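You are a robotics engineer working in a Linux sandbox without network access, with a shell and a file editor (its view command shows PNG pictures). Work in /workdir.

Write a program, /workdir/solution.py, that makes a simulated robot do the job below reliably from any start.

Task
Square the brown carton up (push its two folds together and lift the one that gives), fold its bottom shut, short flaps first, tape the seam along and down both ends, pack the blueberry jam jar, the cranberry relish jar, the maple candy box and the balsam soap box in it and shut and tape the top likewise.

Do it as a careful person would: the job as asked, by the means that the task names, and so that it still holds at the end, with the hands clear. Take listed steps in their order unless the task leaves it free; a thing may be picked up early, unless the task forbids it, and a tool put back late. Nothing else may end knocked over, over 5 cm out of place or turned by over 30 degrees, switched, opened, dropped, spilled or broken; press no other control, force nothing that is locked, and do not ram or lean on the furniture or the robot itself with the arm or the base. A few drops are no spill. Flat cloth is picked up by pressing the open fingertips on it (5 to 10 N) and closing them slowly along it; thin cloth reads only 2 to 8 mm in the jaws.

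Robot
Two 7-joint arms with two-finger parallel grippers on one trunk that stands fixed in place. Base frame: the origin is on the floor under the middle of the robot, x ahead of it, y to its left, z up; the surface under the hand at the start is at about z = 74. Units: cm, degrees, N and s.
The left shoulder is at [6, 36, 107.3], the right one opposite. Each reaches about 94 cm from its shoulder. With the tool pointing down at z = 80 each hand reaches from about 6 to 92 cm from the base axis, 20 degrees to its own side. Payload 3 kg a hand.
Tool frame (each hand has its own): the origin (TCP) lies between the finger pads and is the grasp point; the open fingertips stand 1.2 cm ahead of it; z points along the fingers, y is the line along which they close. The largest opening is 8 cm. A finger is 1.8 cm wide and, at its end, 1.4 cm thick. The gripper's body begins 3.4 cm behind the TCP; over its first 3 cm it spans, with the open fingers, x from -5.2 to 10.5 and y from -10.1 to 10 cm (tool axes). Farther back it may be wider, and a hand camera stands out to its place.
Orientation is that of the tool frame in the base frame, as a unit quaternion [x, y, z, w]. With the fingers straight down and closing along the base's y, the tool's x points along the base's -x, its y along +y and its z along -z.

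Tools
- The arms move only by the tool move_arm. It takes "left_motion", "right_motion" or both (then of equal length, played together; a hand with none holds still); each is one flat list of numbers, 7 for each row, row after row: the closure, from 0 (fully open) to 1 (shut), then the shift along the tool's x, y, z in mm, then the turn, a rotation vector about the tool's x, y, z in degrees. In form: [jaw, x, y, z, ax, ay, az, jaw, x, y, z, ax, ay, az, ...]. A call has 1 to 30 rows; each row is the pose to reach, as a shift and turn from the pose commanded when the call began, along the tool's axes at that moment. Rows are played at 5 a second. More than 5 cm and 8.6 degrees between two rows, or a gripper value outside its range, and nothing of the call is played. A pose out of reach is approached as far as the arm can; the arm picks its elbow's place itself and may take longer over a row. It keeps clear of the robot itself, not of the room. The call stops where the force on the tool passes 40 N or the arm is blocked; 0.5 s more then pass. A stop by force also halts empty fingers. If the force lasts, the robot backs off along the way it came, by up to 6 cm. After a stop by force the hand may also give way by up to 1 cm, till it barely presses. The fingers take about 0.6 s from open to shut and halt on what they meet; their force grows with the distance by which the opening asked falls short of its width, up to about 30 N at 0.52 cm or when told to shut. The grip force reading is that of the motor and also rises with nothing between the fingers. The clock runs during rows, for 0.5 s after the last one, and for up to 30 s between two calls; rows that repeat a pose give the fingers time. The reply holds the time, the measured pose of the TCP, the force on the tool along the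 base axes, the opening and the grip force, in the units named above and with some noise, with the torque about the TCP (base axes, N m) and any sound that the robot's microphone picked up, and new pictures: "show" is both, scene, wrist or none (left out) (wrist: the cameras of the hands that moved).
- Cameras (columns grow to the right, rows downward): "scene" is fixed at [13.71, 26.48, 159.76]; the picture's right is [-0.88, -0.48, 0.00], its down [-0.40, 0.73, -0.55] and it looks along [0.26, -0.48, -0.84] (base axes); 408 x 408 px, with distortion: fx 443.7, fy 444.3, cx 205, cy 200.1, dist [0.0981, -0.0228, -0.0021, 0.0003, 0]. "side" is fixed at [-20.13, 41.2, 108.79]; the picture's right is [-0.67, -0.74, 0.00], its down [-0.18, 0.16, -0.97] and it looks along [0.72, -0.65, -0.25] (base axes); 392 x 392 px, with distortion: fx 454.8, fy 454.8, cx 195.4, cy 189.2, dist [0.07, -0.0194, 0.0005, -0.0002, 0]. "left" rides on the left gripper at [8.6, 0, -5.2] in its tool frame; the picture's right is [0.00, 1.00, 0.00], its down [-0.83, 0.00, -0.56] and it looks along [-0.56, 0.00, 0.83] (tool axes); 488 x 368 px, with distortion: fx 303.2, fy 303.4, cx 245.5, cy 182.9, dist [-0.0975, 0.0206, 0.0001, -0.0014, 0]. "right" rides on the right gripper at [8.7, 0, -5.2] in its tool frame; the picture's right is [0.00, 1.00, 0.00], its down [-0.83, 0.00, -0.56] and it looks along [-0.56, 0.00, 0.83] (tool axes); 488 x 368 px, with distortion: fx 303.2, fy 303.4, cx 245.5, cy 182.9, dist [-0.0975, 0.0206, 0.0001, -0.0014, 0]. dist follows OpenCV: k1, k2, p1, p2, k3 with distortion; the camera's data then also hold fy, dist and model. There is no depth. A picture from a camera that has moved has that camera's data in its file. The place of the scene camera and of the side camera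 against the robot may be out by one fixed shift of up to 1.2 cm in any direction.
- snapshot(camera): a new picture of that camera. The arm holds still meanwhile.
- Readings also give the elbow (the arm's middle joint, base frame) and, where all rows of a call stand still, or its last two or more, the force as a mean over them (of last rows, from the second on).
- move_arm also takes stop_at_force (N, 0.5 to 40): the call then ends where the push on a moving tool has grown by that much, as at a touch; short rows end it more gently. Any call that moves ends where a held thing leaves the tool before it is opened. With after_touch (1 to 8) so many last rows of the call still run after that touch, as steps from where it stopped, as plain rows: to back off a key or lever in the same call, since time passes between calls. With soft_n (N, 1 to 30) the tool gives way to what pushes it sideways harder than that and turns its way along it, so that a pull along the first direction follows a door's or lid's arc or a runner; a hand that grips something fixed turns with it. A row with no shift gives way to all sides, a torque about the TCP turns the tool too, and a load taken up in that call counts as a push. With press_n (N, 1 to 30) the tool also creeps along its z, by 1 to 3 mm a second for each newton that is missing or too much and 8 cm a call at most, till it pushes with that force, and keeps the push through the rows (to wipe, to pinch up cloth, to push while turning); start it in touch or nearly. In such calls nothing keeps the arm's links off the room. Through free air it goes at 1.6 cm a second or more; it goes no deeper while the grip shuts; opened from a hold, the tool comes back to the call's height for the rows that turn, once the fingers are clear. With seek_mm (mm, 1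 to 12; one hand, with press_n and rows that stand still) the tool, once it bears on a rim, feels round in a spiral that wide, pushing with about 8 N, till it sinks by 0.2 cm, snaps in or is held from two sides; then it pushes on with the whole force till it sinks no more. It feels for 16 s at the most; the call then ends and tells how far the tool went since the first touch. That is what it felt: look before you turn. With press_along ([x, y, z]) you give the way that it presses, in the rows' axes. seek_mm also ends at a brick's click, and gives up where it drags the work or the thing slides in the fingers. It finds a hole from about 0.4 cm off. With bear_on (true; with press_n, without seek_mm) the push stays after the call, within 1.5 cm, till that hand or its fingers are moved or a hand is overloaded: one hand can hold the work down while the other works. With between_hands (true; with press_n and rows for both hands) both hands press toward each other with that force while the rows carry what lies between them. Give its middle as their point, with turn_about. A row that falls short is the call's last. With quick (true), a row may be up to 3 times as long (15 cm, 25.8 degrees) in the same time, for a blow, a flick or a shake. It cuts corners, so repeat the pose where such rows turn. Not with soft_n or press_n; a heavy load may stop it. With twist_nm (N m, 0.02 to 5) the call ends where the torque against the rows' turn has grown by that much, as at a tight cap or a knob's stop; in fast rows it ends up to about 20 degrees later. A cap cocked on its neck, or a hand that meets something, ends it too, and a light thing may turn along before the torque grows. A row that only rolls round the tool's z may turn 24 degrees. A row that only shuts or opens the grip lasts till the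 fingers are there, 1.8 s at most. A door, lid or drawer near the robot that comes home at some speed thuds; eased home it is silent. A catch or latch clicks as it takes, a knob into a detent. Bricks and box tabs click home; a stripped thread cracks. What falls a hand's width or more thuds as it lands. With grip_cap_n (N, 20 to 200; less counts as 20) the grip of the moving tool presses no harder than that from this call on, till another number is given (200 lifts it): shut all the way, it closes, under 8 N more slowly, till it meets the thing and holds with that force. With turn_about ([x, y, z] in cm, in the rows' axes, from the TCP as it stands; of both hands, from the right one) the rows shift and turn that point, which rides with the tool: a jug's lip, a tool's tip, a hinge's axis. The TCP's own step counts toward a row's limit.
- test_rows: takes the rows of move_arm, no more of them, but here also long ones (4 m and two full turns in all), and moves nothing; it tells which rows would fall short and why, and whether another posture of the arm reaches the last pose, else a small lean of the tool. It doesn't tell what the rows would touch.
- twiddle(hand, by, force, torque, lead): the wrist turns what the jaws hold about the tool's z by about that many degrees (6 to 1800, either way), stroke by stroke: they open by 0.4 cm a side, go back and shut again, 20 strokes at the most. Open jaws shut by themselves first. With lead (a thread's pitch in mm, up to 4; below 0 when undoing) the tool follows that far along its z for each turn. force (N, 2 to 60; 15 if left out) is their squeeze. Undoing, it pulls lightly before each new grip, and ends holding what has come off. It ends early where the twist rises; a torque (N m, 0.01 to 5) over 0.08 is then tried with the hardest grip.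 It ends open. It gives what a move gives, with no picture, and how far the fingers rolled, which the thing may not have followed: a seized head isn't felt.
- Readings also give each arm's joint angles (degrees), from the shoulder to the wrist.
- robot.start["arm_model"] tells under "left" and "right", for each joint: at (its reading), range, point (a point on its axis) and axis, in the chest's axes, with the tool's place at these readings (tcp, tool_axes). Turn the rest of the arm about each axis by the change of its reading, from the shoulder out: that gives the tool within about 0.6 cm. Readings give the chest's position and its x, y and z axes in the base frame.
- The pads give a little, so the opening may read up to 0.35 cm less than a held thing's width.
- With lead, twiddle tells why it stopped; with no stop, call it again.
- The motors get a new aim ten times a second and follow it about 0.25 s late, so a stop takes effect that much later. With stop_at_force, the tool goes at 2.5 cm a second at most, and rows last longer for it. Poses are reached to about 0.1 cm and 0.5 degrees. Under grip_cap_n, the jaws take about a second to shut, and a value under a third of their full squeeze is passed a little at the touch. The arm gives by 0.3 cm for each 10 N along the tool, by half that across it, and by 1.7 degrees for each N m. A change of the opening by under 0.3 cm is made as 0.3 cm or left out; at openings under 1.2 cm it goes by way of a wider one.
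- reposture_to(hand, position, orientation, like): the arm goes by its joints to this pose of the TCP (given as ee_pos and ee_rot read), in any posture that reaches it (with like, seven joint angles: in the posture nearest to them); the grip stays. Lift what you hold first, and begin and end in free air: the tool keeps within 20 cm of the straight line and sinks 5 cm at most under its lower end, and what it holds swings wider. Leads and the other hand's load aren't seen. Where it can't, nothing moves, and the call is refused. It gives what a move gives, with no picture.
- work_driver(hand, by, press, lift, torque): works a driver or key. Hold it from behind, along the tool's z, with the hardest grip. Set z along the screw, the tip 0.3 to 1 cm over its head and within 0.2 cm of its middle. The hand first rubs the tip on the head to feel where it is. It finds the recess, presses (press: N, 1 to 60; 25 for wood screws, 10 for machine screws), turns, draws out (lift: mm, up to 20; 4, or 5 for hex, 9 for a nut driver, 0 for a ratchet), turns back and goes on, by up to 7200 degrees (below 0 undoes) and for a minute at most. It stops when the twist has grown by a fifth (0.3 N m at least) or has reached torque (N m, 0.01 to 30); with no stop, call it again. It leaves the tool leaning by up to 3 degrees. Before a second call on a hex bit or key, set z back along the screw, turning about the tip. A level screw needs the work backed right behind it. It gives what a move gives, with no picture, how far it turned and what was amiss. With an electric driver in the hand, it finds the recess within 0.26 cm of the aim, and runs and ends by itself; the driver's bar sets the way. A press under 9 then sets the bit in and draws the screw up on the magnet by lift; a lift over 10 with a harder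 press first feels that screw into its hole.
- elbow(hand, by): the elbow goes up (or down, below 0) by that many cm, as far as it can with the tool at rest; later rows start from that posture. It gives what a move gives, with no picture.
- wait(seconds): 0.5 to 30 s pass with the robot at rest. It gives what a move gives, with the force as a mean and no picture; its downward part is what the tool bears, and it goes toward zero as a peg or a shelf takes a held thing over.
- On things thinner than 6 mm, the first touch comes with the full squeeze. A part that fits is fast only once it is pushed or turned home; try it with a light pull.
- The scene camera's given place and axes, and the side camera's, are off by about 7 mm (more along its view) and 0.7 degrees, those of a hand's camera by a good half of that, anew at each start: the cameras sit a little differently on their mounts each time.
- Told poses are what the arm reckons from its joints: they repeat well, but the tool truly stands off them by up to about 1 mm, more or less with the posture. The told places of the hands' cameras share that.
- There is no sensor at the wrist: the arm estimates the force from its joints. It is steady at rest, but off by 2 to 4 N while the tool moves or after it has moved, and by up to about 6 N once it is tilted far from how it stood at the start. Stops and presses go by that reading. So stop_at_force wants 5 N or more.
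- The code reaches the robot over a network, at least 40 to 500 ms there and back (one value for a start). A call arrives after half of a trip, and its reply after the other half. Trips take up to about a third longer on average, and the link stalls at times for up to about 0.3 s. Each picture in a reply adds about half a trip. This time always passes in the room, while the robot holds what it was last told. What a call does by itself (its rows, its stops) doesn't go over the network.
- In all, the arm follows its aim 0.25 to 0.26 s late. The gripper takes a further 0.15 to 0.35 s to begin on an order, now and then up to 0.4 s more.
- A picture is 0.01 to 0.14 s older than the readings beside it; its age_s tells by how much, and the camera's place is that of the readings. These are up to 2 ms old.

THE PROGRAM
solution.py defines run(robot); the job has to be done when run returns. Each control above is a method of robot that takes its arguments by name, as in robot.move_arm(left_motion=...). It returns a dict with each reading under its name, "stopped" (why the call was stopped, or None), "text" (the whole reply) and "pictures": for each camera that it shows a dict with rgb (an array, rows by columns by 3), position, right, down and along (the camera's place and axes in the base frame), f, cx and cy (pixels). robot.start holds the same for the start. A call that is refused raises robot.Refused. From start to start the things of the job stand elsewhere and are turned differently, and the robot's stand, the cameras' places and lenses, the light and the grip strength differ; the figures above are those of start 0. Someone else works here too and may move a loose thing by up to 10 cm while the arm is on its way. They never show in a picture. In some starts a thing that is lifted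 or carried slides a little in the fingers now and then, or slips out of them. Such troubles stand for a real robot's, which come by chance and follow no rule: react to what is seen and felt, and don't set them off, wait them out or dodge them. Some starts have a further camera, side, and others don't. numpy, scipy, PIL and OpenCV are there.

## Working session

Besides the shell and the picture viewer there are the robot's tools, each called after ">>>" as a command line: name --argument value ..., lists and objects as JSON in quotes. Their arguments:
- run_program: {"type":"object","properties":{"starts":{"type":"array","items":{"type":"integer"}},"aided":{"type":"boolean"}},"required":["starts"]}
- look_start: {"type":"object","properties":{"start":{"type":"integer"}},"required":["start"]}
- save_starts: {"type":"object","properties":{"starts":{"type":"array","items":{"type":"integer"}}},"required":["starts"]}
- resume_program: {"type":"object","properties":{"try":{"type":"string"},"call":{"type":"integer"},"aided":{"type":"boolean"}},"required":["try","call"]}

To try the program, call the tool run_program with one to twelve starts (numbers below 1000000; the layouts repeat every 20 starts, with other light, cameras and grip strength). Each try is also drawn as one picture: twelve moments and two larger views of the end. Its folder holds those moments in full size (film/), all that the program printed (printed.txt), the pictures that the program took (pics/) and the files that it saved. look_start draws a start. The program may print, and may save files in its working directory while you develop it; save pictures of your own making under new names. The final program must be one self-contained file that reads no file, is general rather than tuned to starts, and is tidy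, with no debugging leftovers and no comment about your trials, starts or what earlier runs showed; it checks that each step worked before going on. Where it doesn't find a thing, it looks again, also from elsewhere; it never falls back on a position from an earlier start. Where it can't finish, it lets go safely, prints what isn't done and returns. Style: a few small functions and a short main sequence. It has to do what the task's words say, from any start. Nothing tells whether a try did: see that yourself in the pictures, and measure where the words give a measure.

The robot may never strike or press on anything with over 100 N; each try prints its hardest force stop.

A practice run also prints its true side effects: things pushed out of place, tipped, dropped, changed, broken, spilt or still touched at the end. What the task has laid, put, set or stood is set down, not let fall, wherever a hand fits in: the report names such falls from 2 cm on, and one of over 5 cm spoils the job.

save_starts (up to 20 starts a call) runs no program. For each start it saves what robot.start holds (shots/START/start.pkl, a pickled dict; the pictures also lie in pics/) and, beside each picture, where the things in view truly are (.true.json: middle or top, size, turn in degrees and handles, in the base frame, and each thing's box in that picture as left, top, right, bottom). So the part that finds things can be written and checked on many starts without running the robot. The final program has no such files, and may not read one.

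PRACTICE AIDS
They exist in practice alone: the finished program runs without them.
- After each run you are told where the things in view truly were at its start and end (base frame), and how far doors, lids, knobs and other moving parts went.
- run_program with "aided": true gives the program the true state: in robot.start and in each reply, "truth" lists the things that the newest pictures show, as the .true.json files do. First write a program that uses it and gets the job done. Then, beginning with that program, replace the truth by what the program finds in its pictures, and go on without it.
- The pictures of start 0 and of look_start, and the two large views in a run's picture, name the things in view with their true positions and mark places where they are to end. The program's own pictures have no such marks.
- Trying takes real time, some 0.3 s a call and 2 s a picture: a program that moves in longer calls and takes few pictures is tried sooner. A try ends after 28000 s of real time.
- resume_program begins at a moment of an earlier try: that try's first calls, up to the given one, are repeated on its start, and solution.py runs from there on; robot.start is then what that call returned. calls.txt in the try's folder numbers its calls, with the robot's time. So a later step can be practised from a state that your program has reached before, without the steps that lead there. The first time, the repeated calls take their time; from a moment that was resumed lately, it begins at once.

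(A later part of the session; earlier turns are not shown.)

View /workdir/tmp/a.png

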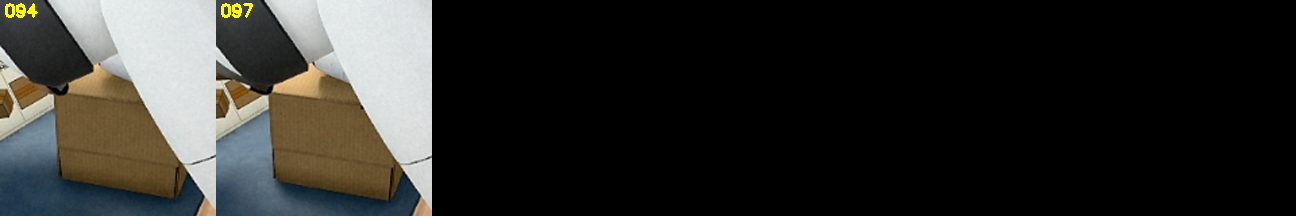

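```bash
cd /workdir && cat lib0.py ebase.py eb2.py
```

```text
import numpy as np, cv2, json, time
from scipy.spatial.transform import Rotation as Rot
np.set_printoptions(precision=2, suppress=True, linewidth=160)
X,Y,Z=np.eye(3)
def V(*a): return np.array(a,float)
def unit(v): v=np.asarray(v,float); return v/np.linalg.norm(v)
def rot(axis,deg): return Rot.from_rotvec(unit(axis)*np.radians(deg)).as_matrix()
def frame(z,y):
    z=unit(z); y=np.asarray(y,float); y=unit(y-z*(y@z)); return np.column_stack([np.cross(y,z),y,z])
def frame_zx(z,x):
    z=unit(z); x=np.asarray(x,float); x=unit(x-z*(x@z)); return np.column_stack([x,np.cross(z,x),z])
DOWN=frame(-Z,Y)
def down(yaw=0): return rot(Z,yaw)@DOWN
def rv(R): return np.degrees(Rot.from_matrix(R).as_rotvec())
class Rig:
    def __init__(s,robot):
        s.r=robot; s.last=robot.start; s.cmd={}; s.jaw={}; s.truth={}; s.fresh={'left':1,'right':1}
        for h in('left','right'):
            s.sync(h); s.jaw[h]=float(np.clip(1-s.last[h+'_opening']/8,0,1)) if s.last[h+'_gripper_force']<3 else 1.0
        s.note(robot.start)
    def note(s,r):
        if 'left_ee_pos' in r: s.last=r
        for t in r.get('truth') or []: s.truth[t['name']]=t
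        return r
    def pos(s,h): return np.array(s.last[h+'_ee_pos'])
    def R(s,h): return Rot.from_quat(s.last[h+'_ee_rot']).as_matrix()
    def F(s,h): return np.array(s.last[h+'_contact_force'])
    def sync(s,h): s.cmd[h]=(s.pos(h),s.R(h))
    def move(s,step=3.0,turn=8.0,show=None,**kw):
        """left/right: list of waypoints (pos,R,jaw), None keeps"""
        ways={h:kw.pop(h) for h in('left','right') if h in kw}
        n=max(len(w) for w in ways.values()); cur={h:(*s.cmd[h],s.jaw[h]) for h in ways}; rows={h:[] for h in ways}
        for i in range(n):
            nxt={}; k=1
            for h,w in ways.items():
                p=w[i] if i<len(w) else (None,None,None)
                p=tuple(p)+(None,)*(3-len(p))
                nxt[h]=tuple(c if q is None else q for c,q in zip(cur[h],p))
                k=max(k,np.linalg.norm(nxt[h][0]-cur[h][0])/step,np.linalg.norm(rv(cur[h][1].T@nxt[h][1]))/turn)
            k=int(np.ceil(k-1e-6))
            for h in ways:
                (p0,R0,j0),(p1,R1,j1)=cur[h],nxt[h]; w=Rot.from_matrix(R0.T@R1).as_rotvec()
                for t in np.arange(1,k+1)/k: rows[h].append((p0+(p1-p0)*t,R0@Rot.from_rotvec(w*t).as_matrix(),j0+(j1-j0)*t))
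            cur=nxt
        N=len(next(iter(rows.values())))
        for a in range(0,N,30):
            args=dict(kw)
            if show and a+30>=N: args['show']=show
            for h in ways:
                p0,R0=s.cmd[h]
                args[h+'_motion']=[float(v) for p,R,j in rows[h][a:a+30] for v in(j,*(R0.T@(p-p0)*10),*rv(R0.T@R))]
            r=s.note(s.r.move_arm(**args))
            for h in ways:
                p,R,j=rows[h][a:a+30][-1]; s.jaw[h]=j
                s.cmd[h]=(p,R)
                if r['stopped'] or 'press_n' in kw or 'soft_n' in kw: s.sync(h)
                elif s.fresh.pop(h,0) and np.linalg.norm(s.pos(h)-p)>0.2 and np.linalg.norm(s.F(h))<5: s.sync(h)
                elif s.extra(r): print('TEXT',s.extra(r)); s.sync(h) if (np.linalg.norm(s.pos(h)-p)>0.7 or np.linalg.norm(rv(s.R(h).T@R))>3) else None
            if r['stopped']:
                for h in('left','right'): s.sync(h)
                print('STOP',r['stopped'],s.extra(r)); break
            if 'out of reach' in r['text']:
                for h in ways: s.sync(h)
                break
        return r
    def go(s,h,p=None,R=None,j=None,**kw): return s.move(**{h:[(p,R,j)]},**kw)
    def grip(s,h,j,n=4,**kw): 
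        s.jaw[h]=j
        return s.move(**{h:[(None,None,j)]*n},**kw)
    def snap(s,c): return s.note(s.r.snapshot(camera=c))['pictures'][c]
    def repose(s,h,p,R,like=None):
        kw={} if like is None else {'like':[float(v) for v in like]}
        r=s.note(s.r.reposture_to(hand=h,position=[float(v) for v in p],orientation=[float(v) for v in Rot.from_matrix(R).as_quat()],**kw)); s.sync(h); return r
    def say(s,tag=''):
        l=s.last
        print(f"{tag} t={l['time']}",*[f"| {h[0]} {s.pos(h)} err {s.pos(h)-s.cmd[h][0]} {np.linalg.norm(rv(s.R(h).T@s.cmd[h][1])):.1f} F{s.F(h)} o{l[h+'_opening']} g{l[h+'_gripper_force']}" for h in('left','right')],*([[round(v) for v in l[h+'_joint angles']] for h in('left','right')] if s.joints else []))
    joints=True
    def look_from(s,h,eye,target,up=None):
        """put the wrist camera at eye, looking at target; up = rough tool x"""
        a=unit(np.asarray(target,float)-eye); u=-X if up is None else np.asarray(up,float)
        u=unit(u-a*(u@a))
        z=0.83*a+0.56*u; x=0.83*u-0.56*a; R=frame_zx(z,x)
        return np.asarray(eye,float)-R@V(8.7,0,-5.2),R
    def extra(s,r): return [l for l in r['text'].split('\n') if not l.startswith(('time','left_','right_','chest','left joints','right joints','pictures','stops so far','stopped in'))]
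    def tr(s,tag='',cams=('scene',)):
        s.truth={}
        for c in cams: s.snap(c)
        o=[]
        for n,t in s.truth.items():
            n=n.replace('brown carton','').strip()
            if 'now' in t: o.append(''.join(w[:2] for w in n.replace(' flap','').split())+f"={t['now']:.0f}")
        t=s.truth.get('brown carton'); i=s.truth.get('brown carton inside')
        print(tag,' '.join(sorted(o)),t and (t['centre'],t['yaw'],t['tilt']),i and (i['top'],i['yaw']))
sn=lambda d:np.sin(np.radians(d)); cs=lambda d:np.cos(np.radians(d))
H=('left','right'); SG={'left':-1,'right':1}
def hd(yaw): return V(cs(yaw),sn(yaw),0)
def square(g):
    t=g.truth['brown carton']; u=hd(t['yaw']); tt=np.cross(Z,u); C=V(*t['centre'][:2],74)
    R0=frame_zx(-Z,-u); RR=rot(tt,6)@R0
    def L(th,d,lean):
        RL=rot(tt,-lean)@R0; h=0.25+1.8*sn(lean)
        uu=(h-0.35)*cs(th)/sn(th)-0.35/sn(th) if h-0.35>0.35*cs(th) else min(0,-0.35*sn(th)+(0.35*cs(th)-h+0.35)*sn(lean)/cs(lean))
        return (C+u*(-11+d+uu)+Z*h-RL@V(-0.9,0,1.2),RL,0.15)
    def Rr(th,d,press=0):
        z=0.35+15*sn(th)+(max(0,-0.35*cs(th)))
        return (C+u*(11+15*cs(th)-d)+Z*(z-press)-RR@V(0.9,0,1.2),RR,0.15)
    l,r=L(2,-1,3),Rr(2,-1)
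    g.move(left=[(l[0]+Z*12,*l[1:])],right=[(r[0]+Z*12,*r[1:])],step=4.5)
    g.move(left=[l],right=[r],step=2)
    def arc(S,step=0.6):
        r=g.move(left=[L(th,d,le) for th,d,le,p in S],right=[Rr(th,d,p) for th,d,le,p in S],step=step); g.say(S[-1])
        assert not r['stopped']
    arc([(2,1.0,3,0)]*3,0.5)
    arc([(10,0.9,3,0),(15,0.6,3,0),(20,0.4,3,0),(20,0.4,3,0)],0.6)
    arc([(30,0.3,3,0),(40,0.2,8,0.05),(50,0.15,17,0.1),(60,0.15,24,0.1),(70,0.1,30,0.15),(80,0.1,30,0.15),(88,0.1,30,0.15)],0.8)
    p=g.cmd['left'][0]; q=g.cmd['right'][0]
    g.move(left=[(p-u*2+Z*2,),(p-u*6+Z*14,)],right=[(q,),(q,)],step=1.5); g.tr('held',cams=('side',))
    g.move(right=[Rr(th,0,0.35) for th in range(90,136,5)]+[Rr(135,0,0.35)]*4,step=0.9); g.say(); g.tr('over',cams=('side',))
    g.move(right=[Rr(th,0,0.1) for th in range(130,84,-5)],step=0.9); g.say()
    q=g.cmd['right'][0]
    g.move(right=[(q+u*2+Z*1,),(q+u*6+Z*5,)],step=1.5); g.tr('free',cams=('side',))
def clamp_pose(h,c,u,w,gap,jaw=0.25):
    tilt={'left':44,'right':62}[h]
    n=-SG[h]*u; f=-SG[h]; R=frame_zx(n*sn(tilt)+w*cs(tilt),f*(-n*cs(tilt)+w*sn(tilt)))
    return (c-n*(11.35+gap)-R@V(-0.9*f,0,1.2),R,jaw)
def turn(g,c0,yaw0,c1,yaw1,half0,half1,off0,off1,sign=1):
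    """sign 1: the near end goes up. half0/1: half heights before/after; off0/1: grip height over the middle before/after"""
    def at(c,yaw,ga,gap,z):
        u=hd(yaw); t=np.cross(Z,u); M=rot(u,-sign*ga)
        m=V(*c[:2],74+z)+M@(Z*off0-sign*t*off1); w=M@rot(u,25 if sign>0 else -65)@-Z
        return {h:clamp_pose(h,m,u,w,gap) for h in H}
    def play(W,**kw):
        r=g.move(**{h:[w[h] for w in W] for h in H},**kw); g.say(); assert not r['stopped'] and not g.extra(r)
    play([at(c0,yaw0,0,4,half0+8)],step=4)
    play([at(c0,yaw0,0,1.5,half0)],step=2)
    play([at(c0,yaw0,0,-0.4,half0)]*2,step=0.5)
    c0=np.array(c0[:2]);c1=np.array(c1[:2])
    play([at(c0+(c1-c0)*a/90,yaw0+(yaw1-yaw0)*a/90,a,-0.4,half0*cs(a)+half1*sn(a)+1.5) for a in range(0,91,10)],step=1.5,turn=5)
    g.tr('turned',cams=('side',))
    play([at(c1,yaw1,90,-0.4,half1+0.1)]*2,step=0.5); g.tr('down',cams=('side',))
    play([at(c1,yaw1,90,0.6,half1+0.1),at(c1,yaw1,90,3,half1+1)],step=0.6)
    play([at(c1,yaw1,90,5,half1+12)],step=3); g.tr('free',cams=('side',))
def skew(a): return np.array([[0,-a[2],a[1]],[a[2],0,-a[0]],[-a[1],a[0],0]])
class Arm:
    def __init__(s,start,h):
        m=start['arm_model'][h]; s.h=h
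        s.at=np.array(m['at']); s.ax=np.array([unit(a) for a in m['axis']]); s.pt=np.array(m['point'])+np.array(start['chest position'])
        s.rng=np.array(m['range']); s.tcp=np.array(m['tcp'])+np.array(start['chest position']); s.T=np.array(m['tool_axes']).T
        s.K=[skew(a) for a in s.ax]; s.K2=[k@k for k in s.K]
    def fk(s,q):
        R=np.eye(3); p=np.zeros(3); A=np.zeros((7,3)); P=np.zeros((7,3)); d=np.radians(q-s.at); sn=np.sin(d); cs=1-np.cos(d)
        for i in range(7):
            A[i]=R@s.ax[i]; P[i]=R@s.pt[i]+p
            R=R@(np.eye(3)+sn[i]*s.K[i]+cs[i]*s.K2[i]); p=P[i]-R@s.pt[i]
        return R@s.tcp+p,R@s.T,A,P
    def ik(s,p,R,q,n=60,mid=0.0):
        q=np.array(q,float); c=s.rng.mean(1); w=(s.rng[:,1]-s.rng[:,0])/2
        for it in range(n):
            p0,R0,A,P=s.fk(q); M=R@R0.T
            e=np.r_[p-p0,20*Rot.from_matrix(M).as_rotvec()]
            ok=np.linalg.norm(e)<0.05
            if ok and (not mid or it>n//2): break
            J=np.vstack([np.cross(A,p0-P).T,20*A.T]); Ji=J.T@np.linalg.inv(J@J.T+0.5*np.eye(6))
            dq=Ji@e
            if mid and it<=n//2:
                x=(q-c)/w; g=-mid*x**7*3; dq+=g-np.linalg.pinv(J)@(J@g)
            m=np.abs(dq).max(); dq*=min(1,0.3/max(m,1e-9))
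            q=np.clip(q+np.degrees(dq),s.rng[:,0],s.rng[:,1])
        return q,np.linalg.norm(e)
    def margin(s,q): return np.minimum(q-s.rng[:,0],s.rng[:,1]-q).min()
    def sols(s,p,R,n=30,seed=0):
        rg=np.random.default_rng(seed); out=[]
        for i in range(n):
            q0=s.rng[:,0]+(0.1+0.8*rg.random(7))*(s.rng[:,1]-s.rng[:,0]); q0[0]*=0.5;q0[2]*=0.6
            q,e=s.ik(p,R,q0,60,0.3)
            if e<0.1 and not any(np.abs(q-o).max()<25 for o in out): out.append(q)
        return sorted(out,key=lambda q:-s.margin(q))
    def track(s,path,q,mid=0.0):
        Q=[]
        for p,R in path:
            q,e=s.ik(p,R,q,12,mid)
            if e>0.3: return Q,False
            Q.append(q)
        return Q,True
def posture(g,h,path,n=16):
    a=Arm(g.r.start,h); best=None
    for q in a.sols(*path[0][:2],n=n):
        Q,ok=a.track([p[:2] for p in path],q,0.1)
        if not ok: continue
        el=np.array([a.fk(x)[3][3] for x in Q]); m=min(a.margin(x) for x in Q)
        s=min(m,25)-0.03*np.abs(q-g.last[h+'_joint angles']).sum()-max(0,110-el[:,2].min())
        print('  cand',q.round(),Q[-1].round(),round(m),el[0].round(),round(s))
        if best is None or s>best[0]: best=(s,Q[0])
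    return best[1]
class Box:
    def __init__(s,c,yaw,zt): s.c=V(c[0],c[1],0); s.yaw=yaw; s.u=hd(yaw); s.t=np.cross(Z,s.u); s.zt=zt
    def at(s,a,b,z): return s.c+s.u*a+s.t*b+Z*(s.zt+z)
def chk(g,r,tag=''):
    g.say(tag); assert not r['stopped']
def short_pose(b,h,al,gap=0,lean=12):
    n=-SG[h]*b.u; r=5 if al<75 else 3.6
    R=frame(-Z*cs(lean)+n*sn(lean),-b.u); s=np.sign(R[:,1]@n)
    p=b.at(SG[h]*11,0,-0.35)+r*(Z*cs(al)+n*sn(al))+(0.35+gap)*(Z*sn(al)-n*cs(al))
    return (p-R@V(0,s*(5.4 if al<90-lean else 4),1.2),R,0)
def fold_short(g,b):
    P=lambda h,a,gap=0:short_pose(b,h,a,gap)
    g.move(**{h:[(P(h,0,1.5)[0]+Z*6,*P(h,0)[1:]),P(h,0,1.5)] for h in H})
    chk(g,g.move(**{h:[P(h,a) for a in(0,15,30,45,60,77,79,90,105,120,135,150,160,168,168)] for h in H},step=1),'short')
    g.move(**{h:[P(h,a) for a in(150,130,110,90,79)]+[(P(h,79)[0]+Z*12+SG[h]*b.u*4,)] for h in H},step=1.5)
def long_pose(b,h,al,gap=0):
    n=-SG[h]*b.t; lean={'left':30,'right':40}[h]; r=5.5 if al<60 else 4.5
    R=frame(-Z*cs(lean)+n*sn(lean),-b.u); s=np.sign(R[:,0]@n)
    p=b.at(0,SG[h]*7.5,0)+r*(Z*cs(al)+n*sn(al))+(0.35+gap)*(Z*sn(al)-n*cs(al))
    return (p-R@V(s*(0.9 if al<90-lean else -0.9),0,1.2),R,0)
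def fold_long(g,b):
    P=lambda h,a,gap=0:long_pose(b,h,a,gap)
    g.move(**{h:[(b.at(SG[h]*13,SG[h]*14,15),P(h,0)[1],0),(P(h,0,1.5)[0]+Z*7,),P(h,0,1.5)] for h in H})
    chk(g,g.move(**{h:[P(h,a) for a in(0,12,24,35,48,61,75,85,96,96)] for h in H},step=0.8),'long')
    g.move(**{h:[P(h,a) for a in(75,61,48,35)]+[(P(h,35)[0]+Z*6+SG[h]*b.t*2,)] for h in H},step=1.5)
def hold_pose(b,z,yaw=45,lean=35,s=4.5,v=0):
    f=rot(Z,yaw)@b.t; R=frame(-Z*cs(lean)+f*sn(lean),np.cross(Z,f))
    return (b.at(s,v,0.35+z)-R@V(0.9,0,1.2),R,0)
def gun_pose(b,s,z,ph,v=0):
    xg=-(cs(ph)*b.u+sn(ph)*Z); yg=cs(ph)*Z-sn(ph)*b.u; zg=np.cross(xg,yg)
    return (b.at(s,v,0.35+z)-18.65*xg+3.35*yg-0.3*zg,frame(-zg*cs(16)+xg*sn(16),yg),1)
```

```bash
cd /workdir && cat e8.py e13.py e15.py && cat bk.py kin.py mk.sh pr.sh last.sh crop.py && ls runs
```

```text
def run(robot):
    g=Rig(robot); g.tr('',('side',)); t=g.truth['brown carton']; u=hd(t['yaw']); tt=np.cross(Z,u); C=V(*t['centre'][:2],74); th=g.truth['brown carton left wall']['now']
    up=cs(th)*u+sn(th)*Z
    grip=C-11*u+0.35*Z+up*12.0-np.cross(tt,up)*0.17*0-u*0.17-tt*11.8
    R=frame_zx(sn(58)*tt-cs(58)*up,-tt*cs(58)-up*sn(58))
    mid=C+Z*7.85
    def at(ga,lift=0.4,j=1):
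        M=rot(u,-ga); return (V(44,-20,74)*ga/90+C*(1-ga/90)+Z*(7.85*cs(ga)+13.2*sn(ga)+lift)+M@(grip-mid),M@R,j)
    pre=(grip-R[:,2]*6,R,0.65)
    g.move(left=[(g.pos('left')+Z*10,None,0.65)],right=[(V(40,-45,105),DOWN)],step=4)
    q=posture(g,'left',[pre,(grip,R)]+[at(a) for a in range(0,91,10)])
    g.repose('left',pre[0]+Z*6,R,q); g.say(); g.move(left=[pre]); g.say(); g.tr('pre',('side','left'))
    g.move(left=[(grip,R,0.65)],step=1); g.say(); g.tr('in',('side','left'))
    g.grip('left',1,5); g.say()
    for a in(30,60,90):
        g.move(left=[at(b) for b in range(a-30,a+1,10)],step=1.5,turn=5); g.say(a); g.tr(a,('side',))
    g.move(left=[at(90,0)]); g.grip('left',0.7,5); g.tr('open',('side',))
    p,R=g.cmd['left']; g.move(left=[(p-R[:,2]*6,)]); g.tr('free',('side',))
    json.dump(g.truth,open('truth.json','w'))
def run(robot):
    g=Rig(robot); g.tr('',('side','scene')); T=g.truth
    fl={h:T[f'brown carton {h} bottom flap'] for h in H}
    ax=V(*fl['left']['axis']); n=np.cross(ax,Z)
    P={h:V(*fl[h]['pivot'][:2],98.3) for h in H}
    R=frame(-Z,-n)
    g.move(left=[(g.pos('left')+Z*6,None,0.6)]); g.repose('left',P['left']+Z*8,R,[17,12,5,104,-1,64,22])
    g.move(left=[(P['left']+Z*6,R,0.6),(P['left'],R,0.6)],right=[(P['right']+Z*6,R,0.6),(P['right'],R,0.6)],step=2)
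    g.move(left=[(None,None,1)]*5,right=[(None,None,1)]*5)
    def at(c,yaw,th,z):
        u=hd(yaw); w=rot(Z,th)@u; return {h:(V(*c,z)+u*SG[h]*11+np.cross(Z,w)*-SG[h]*0.17,frame(-Z,np.cross(Z,w)),1) for h in H}
    W=[at((45,-20),-90,90,98.8),at((46,-20),-102,95,98.8),at((47,-20),-114,100,98.8),at((48,-20),-125,103,98.8),at((48,-20),-125,90,98.8),at((48,-20),-125,90,98.3)]
    chk(g,g.move(**{h:[w[h] for w in W] for h in H},step=1.5,turn=5))
    g.move(left=[(None,None,0.6)]*4,right=[(None,None,0.6)]*4)
    g.move(**{h:[(g.cmd[h][0]+Z*4,)] for h in H}); g.tr('up',('side',))
    b=Box((48,-20),-125,92.65)
    fold_short(g,b); g.tr('short',('side',)); fold_long(g,b); g.tr('long',('side',))
    gc=V(53.19,-55.7,76.7); gx=hd(23.3); gy=np.cross(Z,gx); grip=gc-4.5*gx-1.8*gy; R=frame(-Z,gy)
    g.move(right=[(b.at(20,20,15),),(grip+Z*22,R,0.4)])
    chk(g,g.move(left=[hold_pose(b,8),hold_pose(b,5)]))
    chk(g,g.move(left=[hold_pose(b,-0.8)],step=0.8)); g.tr('hold',('side',))
    chk(g,g.move(right=[(grip+Z*5,),(grip,)],step=2)); g.grip('right',1,6); g.say()
    chk(g,g.move(right=[(grip+Z*2,),(grip+Z*15,)],step=1.5)); r=g.note(robot.wait(seconds=1)); g.say(r['right_wrist_torque']); g.tr('lift',('side','right'))
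    p=gun_pose(b,-16,6,90)
    chk(g,g.move(right=[(grip+Z*36,),(b.at(5,16,28),p[1]),p],step=2.5,turn=6)); r=g.note(robot.wait(seconds=1)); g.say(r['right_wrist_torque']); g.tr('up',('side','scene','right'))
def gp(b,s,z,ph,fs=0,fz=0):
    """roller centre at (s,z) while the carton pushes it with (fs,fz)"""
    l=V(18.65*cs(ph)-3.35*sn(ph),18.65*sn(ph)+3.35*cs(ph)); m=V(-l[1],l[0]); F=V(fs,fz)
    e=0.04*F+0.00055*m*(m@F)
    return gun_pose(b,s-e[0],z-e[1],ph)
def run(robot):
    g=Rig(robot); g.joints=False; b=Box((47.45,-19.45),-125,92.65)
    g.jaw['left']=0; B=np.array([b.u,b.t,Z])
    def go(W,tag,cams=('scene',),**kw):
        r=g.move(right=[gp(b,*w) for w in W],**kw); F=g.F('right'); e=g.pos('right')-g.cmd['right'][0]; T=np.array(r['right_wrist_torque'])
        print(tag,W[-1],'F',B@F,'T',(B@T)[1].round(2),'o',r['right_opening'],'FL',B@g.F('left'))
        if cams: g.tr('   ',cams); t=g.truth.get('red tape gun'); t and print('    gun',B@(V(*t['centre'])-g.pos('right')))
        assert not r['stopped']
    g.move(left=[hold_pose(b,8),hold_pose(b,8,-40,35,7),hold_pose(b,5,-40,35,7)],step=1.5); g.move(left=[hold_pose(b,-1.0,-40,35,7)],step=0.8); g.joints=True; g.say(); g.joints=False; g.tr('hold',('scene',))
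    go([(-16,6,110),(-15,-5.5,130),(-13.2,-5.5,130)],'pre',(),step=1.5)
    for f in(2,4,6): go([(-12.55,-5.5,130,-f)]*2,'wall',step=0.4)
    go([(-12.55,-4.5,130,-4,-2)],'up',step=0.4)
    go([(-12.55,-3,110,-3,-2),(-12.55,-2,90,-3,-2)],'up',step=1,turn=4)
    go([(-12.55,-0.3,90,-3,-2)],'up',step=0.5)
    go([(-12.2,0.6,90,-3,0),(-11.6,1.15,95,-3,3),(-11,1.25,100,-3,6)],'edge',step=0.5,turn=4)
    go([(-8,1.2,100,-2,8)],'top',step=0.6)
    go([(-5,1.2,100,-2,8)],'top',('scene','side'),step=0.6)
    g.move(left=[hold_pose(b,2.5,-40,35,7)],step=1); g.tr('lifted',('scene',))
    g.move(left=[hold_pose(b,2.5,0,45,0,-5.5),hold_pose(b,-0.6,0,45,0,-5.5)],step=1.5); g.say(); g.tr('side',('scene',))
    go([(4,1.2,90,-2,8)],'top',step=0.8)
    go([(11,1.2,70,-2,8)],'top',step=0.8,turn=4)
    go([(11.6,1.1,60,0,8),(12.2,0.6,45,4,6),(12.55,-0.3,35,6,3)],'edge',('scene','side'),step=1,turn=4)
    go([(12.55,-3,30,6,2),(12.55,-5.5,30,6,2)],'down',('side',),step=0.6)
    for ph in(45,52,58,66): go([(12.55,-5.5,ph,4,2)],'cut',('side',),step=1,turn=3)
    go([(14,-5.5,66),(16,-3,66),(18,6,66)],'away',('side','scene'),step=0.7)
import numpy as np,pickle
from scipy.spatial.transform import Rotation as Rot
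exec(open('/workdir/lib0.py').read().split('class Rig')[0])
sn=lambda d:np.sin(np.radians(d)); cs=lambda d:np.cos(np.radians(d))
def hd(yaw): return V(cs(yaw),sn(yaw),0)
class BArm:
    def __init__(s,start,h):
        m=start['arm_model'][h]; c=np.array(start['chest position']); s.h=h
        s.at=np.array(m['at']); s.ax=np.array([unit(a) for a in m['axis']]); s.pt=np.array(m['point'])+c
        s.lo,s.hi=np.array(m['range']).T; s.tcp=np.array(m['tcp'])+c; s.T=np.array(m['tool_axes']).T
        s.K=[np.cross(np.eye(3),a) for a in s.ax]
    def fk(s,q):
        n=len(q); R=np.tile(np.eye(3),(n,1,1)); p=np.zeros((n,3)); A=np.zeros((n,7,3)); P=A.copy(); d=np.radians(q-s.at)[:,:,None,None]
        for i,K in enumerate(s.K):
            A[:,i]=R@s.ax[i]; P[:,i]=R@s.pt[i]+p
            R=R@(np.eye(3)+np.sin(d[:,i])*K+(1-np.cos(d[:,i]))*(K@K)); p=P[:,i]-R@s.pt[i]
        return R@s.tcp+p,R@s.T,A,P
    def ik(s,p,R,q,n=40,mid=0.3):
        for it in range(n+1):
            p0,R0,A,P=s.fk(q)
            e=np.c_[p-p0,20*Rot.from_matrix(R@R0.transpose(0,2,1)).as_rotvec()]
            if it==n: break
            Jt=np.concatenate([np.cross(A,p0[:,None]-P),20*A],2); J=Jt.transpose(0,2,1); Ji=Jt@np.linalg.inv(J@Jt+0.3*np.eye(6))
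            dq=(Ji@e[:,:,None])[:,:,0]
            if it<n-3:
                g=-mid*3*((2*q-s.lo-s.hi)/(s.hi-s.lo))**7; dq+=g-(Ji@(J@g[:,:,None]))[:,:,0]
            dq*=np.minimum(1,0.4/np.maximum(np.abs(dq).max(1,keepdims=True),1e-9))
            q=np.clip(q+np.degrees(dq),s.lo,s.hi)
        return q,np.linalg.norm(e,axis=1),P
    def paths(s,path,n=60,k0=0,q0=None):
        """returns Q (m,len,7), P (m,len,7,3), margin for postures that follow the path"""
        q=s.lo+(0.1+0.8*np.random.default_rng(0).random((n,7)))*(s.hi-s.lo); q[:,0]*=0.6
        if q0 is not None: q=np.array([q0],float)
        q,e,P=s.ik(*path[k0][:2],q,30); q=q[e<0.2]
        if not len(q): return None
        Q=np.zeros((len(q),len(path),7)); PP=np.zeros((len(q),len(path),7,3)); ok=np.ones(len(q),bool)
        for idx in(range(k0,len(path)),range(k0,-1,-1)):
            x=q
            for i in idx:
                x0=x; x,e,P=s.ik(*path[i][:2],x,6,0.1); ok&=(e<0.3)&(np.abs(x-x0).max(1)<45); Q[:,i]=x; PP[:,i]=P
        if not ok.any(): return None
        Q=Q[ok]; return Q,PP[ok],np.minimum(Q-s.lo,s.hi-Q).min((1,2))
S=pickle.load(open('/workdir/shots/14/start.pkl','rb')); BA={h:BArm(S,h) for h in('left','right')}
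def best(h,path,k0=0,zel=98,n=60):
    r=BA[h].paths(path,n,k0)
    if r is None: return -1,None,None
    Q,P,m=r; sg=1 if h=='left' else -1
    ok=(P[:,:,3,2].min(1)>zel)&((sg*P[:,:,3,1]).min(1)>14)&(P[:,:,4,2].min(1)>84)
    if not ok.any(): return -2,None,None
    i=np.argmax(np.where(ok,m,-9)); return m[i],Q[i],P[i]
def gunpath(c,dy,ztop,flip,beta,gx=-4):
    d=hd(dy); out=[]
    for s_,z,ph in [(-12.6,-5,90),(-12.6,-2,90),(-12.6,1.2,85),(-8,1.2,75),(-4,1.2,65),(0,1.2,55),(4,1.2,45),(8,1.2,37),(12.6,1.2,30),(12.6,-2,30),(12.6,-5,30),(12.6,-5,45),(12.6,-5,60)]:
        xg=-(cs(ph)*d+sn(ph)*Z); yg=cs(ph)*Z-sn(ph)*d; zg=np.cross(xg,yg)
        p=V(*c,ztop)+d*s_+Z*z-(14.15-gx)*xg+3.35*yg
        out.append((p,frame(-zg*cs(beta)+xg*sn(beta),yg*flip)))
    return out
import numpy as np, pickle
from scipy.spatial.transform import Rotation as Rot
exec(open('/workdir/lib0.py').read())
def skew(a): return np.array([[0,-a[2],a[1]],[a[2],0,-a[0]],[-a[1],a[0],0]])
class Arm:
    def __init__(s,start,h):
        m=start['arm_model'][h]; s.h=h
        s.at=np.array(m['at']); s.ax=np.array([unit(a) for a in m['axis']]); s.pt=np.array(m['point'])+np.array(start['chest position'])
        s.rng=np.array(m['range']); s.tcp=np.array(m['tcp'])+np.array(start['chest position']); s.T=np.array(m['tool_axes']).T
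        s.K=[skew(a) for a in s.ax]; s.K2=[k@k for k in s.K]
    def fk(s,q):
        R=np.eye(3); p=np.zeros(3); A=np.zeros((7,3)); P=np.zeros((7,3)); d=np.radians(q-s.at); sn=np.sin(d); cs=1-np.cos(d)
        for i in range(7):
            A[i]=R@s.ax[i]; P[i]=R@s.pt[i]+p
            R=R@(np.eye(3)+sn[i]*s.K[i]+cs[i]*s.K2[i]); p=P[i]-R@s.pt[i]
        return R@s.tcp+p,R@s.T,A,P
    def ik(s,p,R,q,n=60,mid=0.0):
        q=np.array(q,float); c=s.rng.mean(1); w=(s.rng[:,1]-s.rng[:,0])/2
        for it in range(n):
            p0,R0,A,P=s.fk(q); M=R@R0.T
            e=np.r_[p-p0,20*Rot.from_matrix(M).as_rotvec()]
            ok=np.linalg.norm(e)<0.05
            if ok and (not mid or it>n//2): break
            J=np.vstack([np.cross(A,p0-P).T,20*A.T]); Ji=J.T@np.linalg.inv(J@J.T+0.5*np.eye(6))
            dq=Ji@e
            if mid and it<=n//2:
                x=(q-c)/w; g=-mid*x**7*3; dq+=g-np.linalg.pinv(J)@(J@g)
            m=np.abs(dq).max(); dq*=min(1,0.3/max(m,1e-9))
            q=np.clip(q+np.degrees(dq),s.rng[:,0],s.rng[:,1])
        return q,np.linalg.norm(e)
    def margin(s,q): return np.minimum(q-s.rng[:,0],s.rng[:,1]-q).min()
    def sols(s,p,R,n=30,seed=0):
        rg=np.random.default_rng(seed); out=[]
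        for i in range(n):
            q0=s.rng[:,0]+(0.1+0.8*rg.random(7))*(s.rng[:,1]-s.rng[:,0]); q0[0]*=0.5;q0[2]*=0.6
            q,e=s.ik(p,R,q0,60,0.3)
            if e<0.1 and not any(np.abs(q-o).max()<25 for o in out): out.append(q)
        return sorted(out,key=lambda q:-s.margin(q))
    def track(s,path,q,mid=0.0):
        Q=[]
        for p,R in path:
            q,e=s.ik(p,R,q,12,mid)
            if e>0.3: return Q,False
            Q.append(q)
        return Q,True
S=pickle.load(open('/workdir/shots/14/start.pkl','rb')); AR={h:Arm(S,h) for h in('left','right')}
#!/bin/bash
cat "$@" > /workdir/solution.py
#!/bin/bash
d=$(ls -d /workdir/runs/* | tail -1)
sed 's/bato=[-0-9]* //;s/rito=[-0-9]* //;s/leto=[-0-9]* //;s/riwa=[0-9]* //;s/bawa=[0-9]* //;s/) (\[.*//' $d/printed.txt | cut -c1-${2:-170} | head -${1:-40}
#!/bin/bash
# last.sh [camera] [cols] [scale]: montage of the newest run's pictures
d=$(ls -d /workdir/runs/* | tail -1); echo $d
python3 /workdir/tools_m.py /workdir/tmp/a.png ${2:-4} ${3:-1} $(ls $d/pics/*${1:-side}.png | grep -v /000_ | tail -${4:-16})
import glob,cv2,sys
from tools_m import mont
d=sorted(glob.glob('/workdir/runs/*'))[-1]; ims=[];lab=[]
for a in sys.argv[3:]:
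    cam,n,x,y,w,h=a.split(','); x,y,w,h=map(int,(x,y,w,h))
    f=[f for f in sorted(glob.glob(f'{d}/pics/*{cam}.png')) if '/000_' not in f][-int(n):]
    ims+=[cv2.imread(p)[y:y+h,x:x+w] for p in f]; lab+=[p.split('/')[-1][:3] for p in f]
mont(ims,'/workdir/tmp/a.png',int(sys.argv[1]),float(sys.argv[2]),lab)
002_start5
003_start18
004_start14
005_start14
006_start14
007_start14
008_start0
009_start14
010_start14
011_start14
012_start14
013_start14
014_start14
015_start14
016_start14
017_start14
018_start14
019_start14
020_start14
021_start14
022_start14
023_start14
024_start14
025_start14
026_start14
027_start14
```

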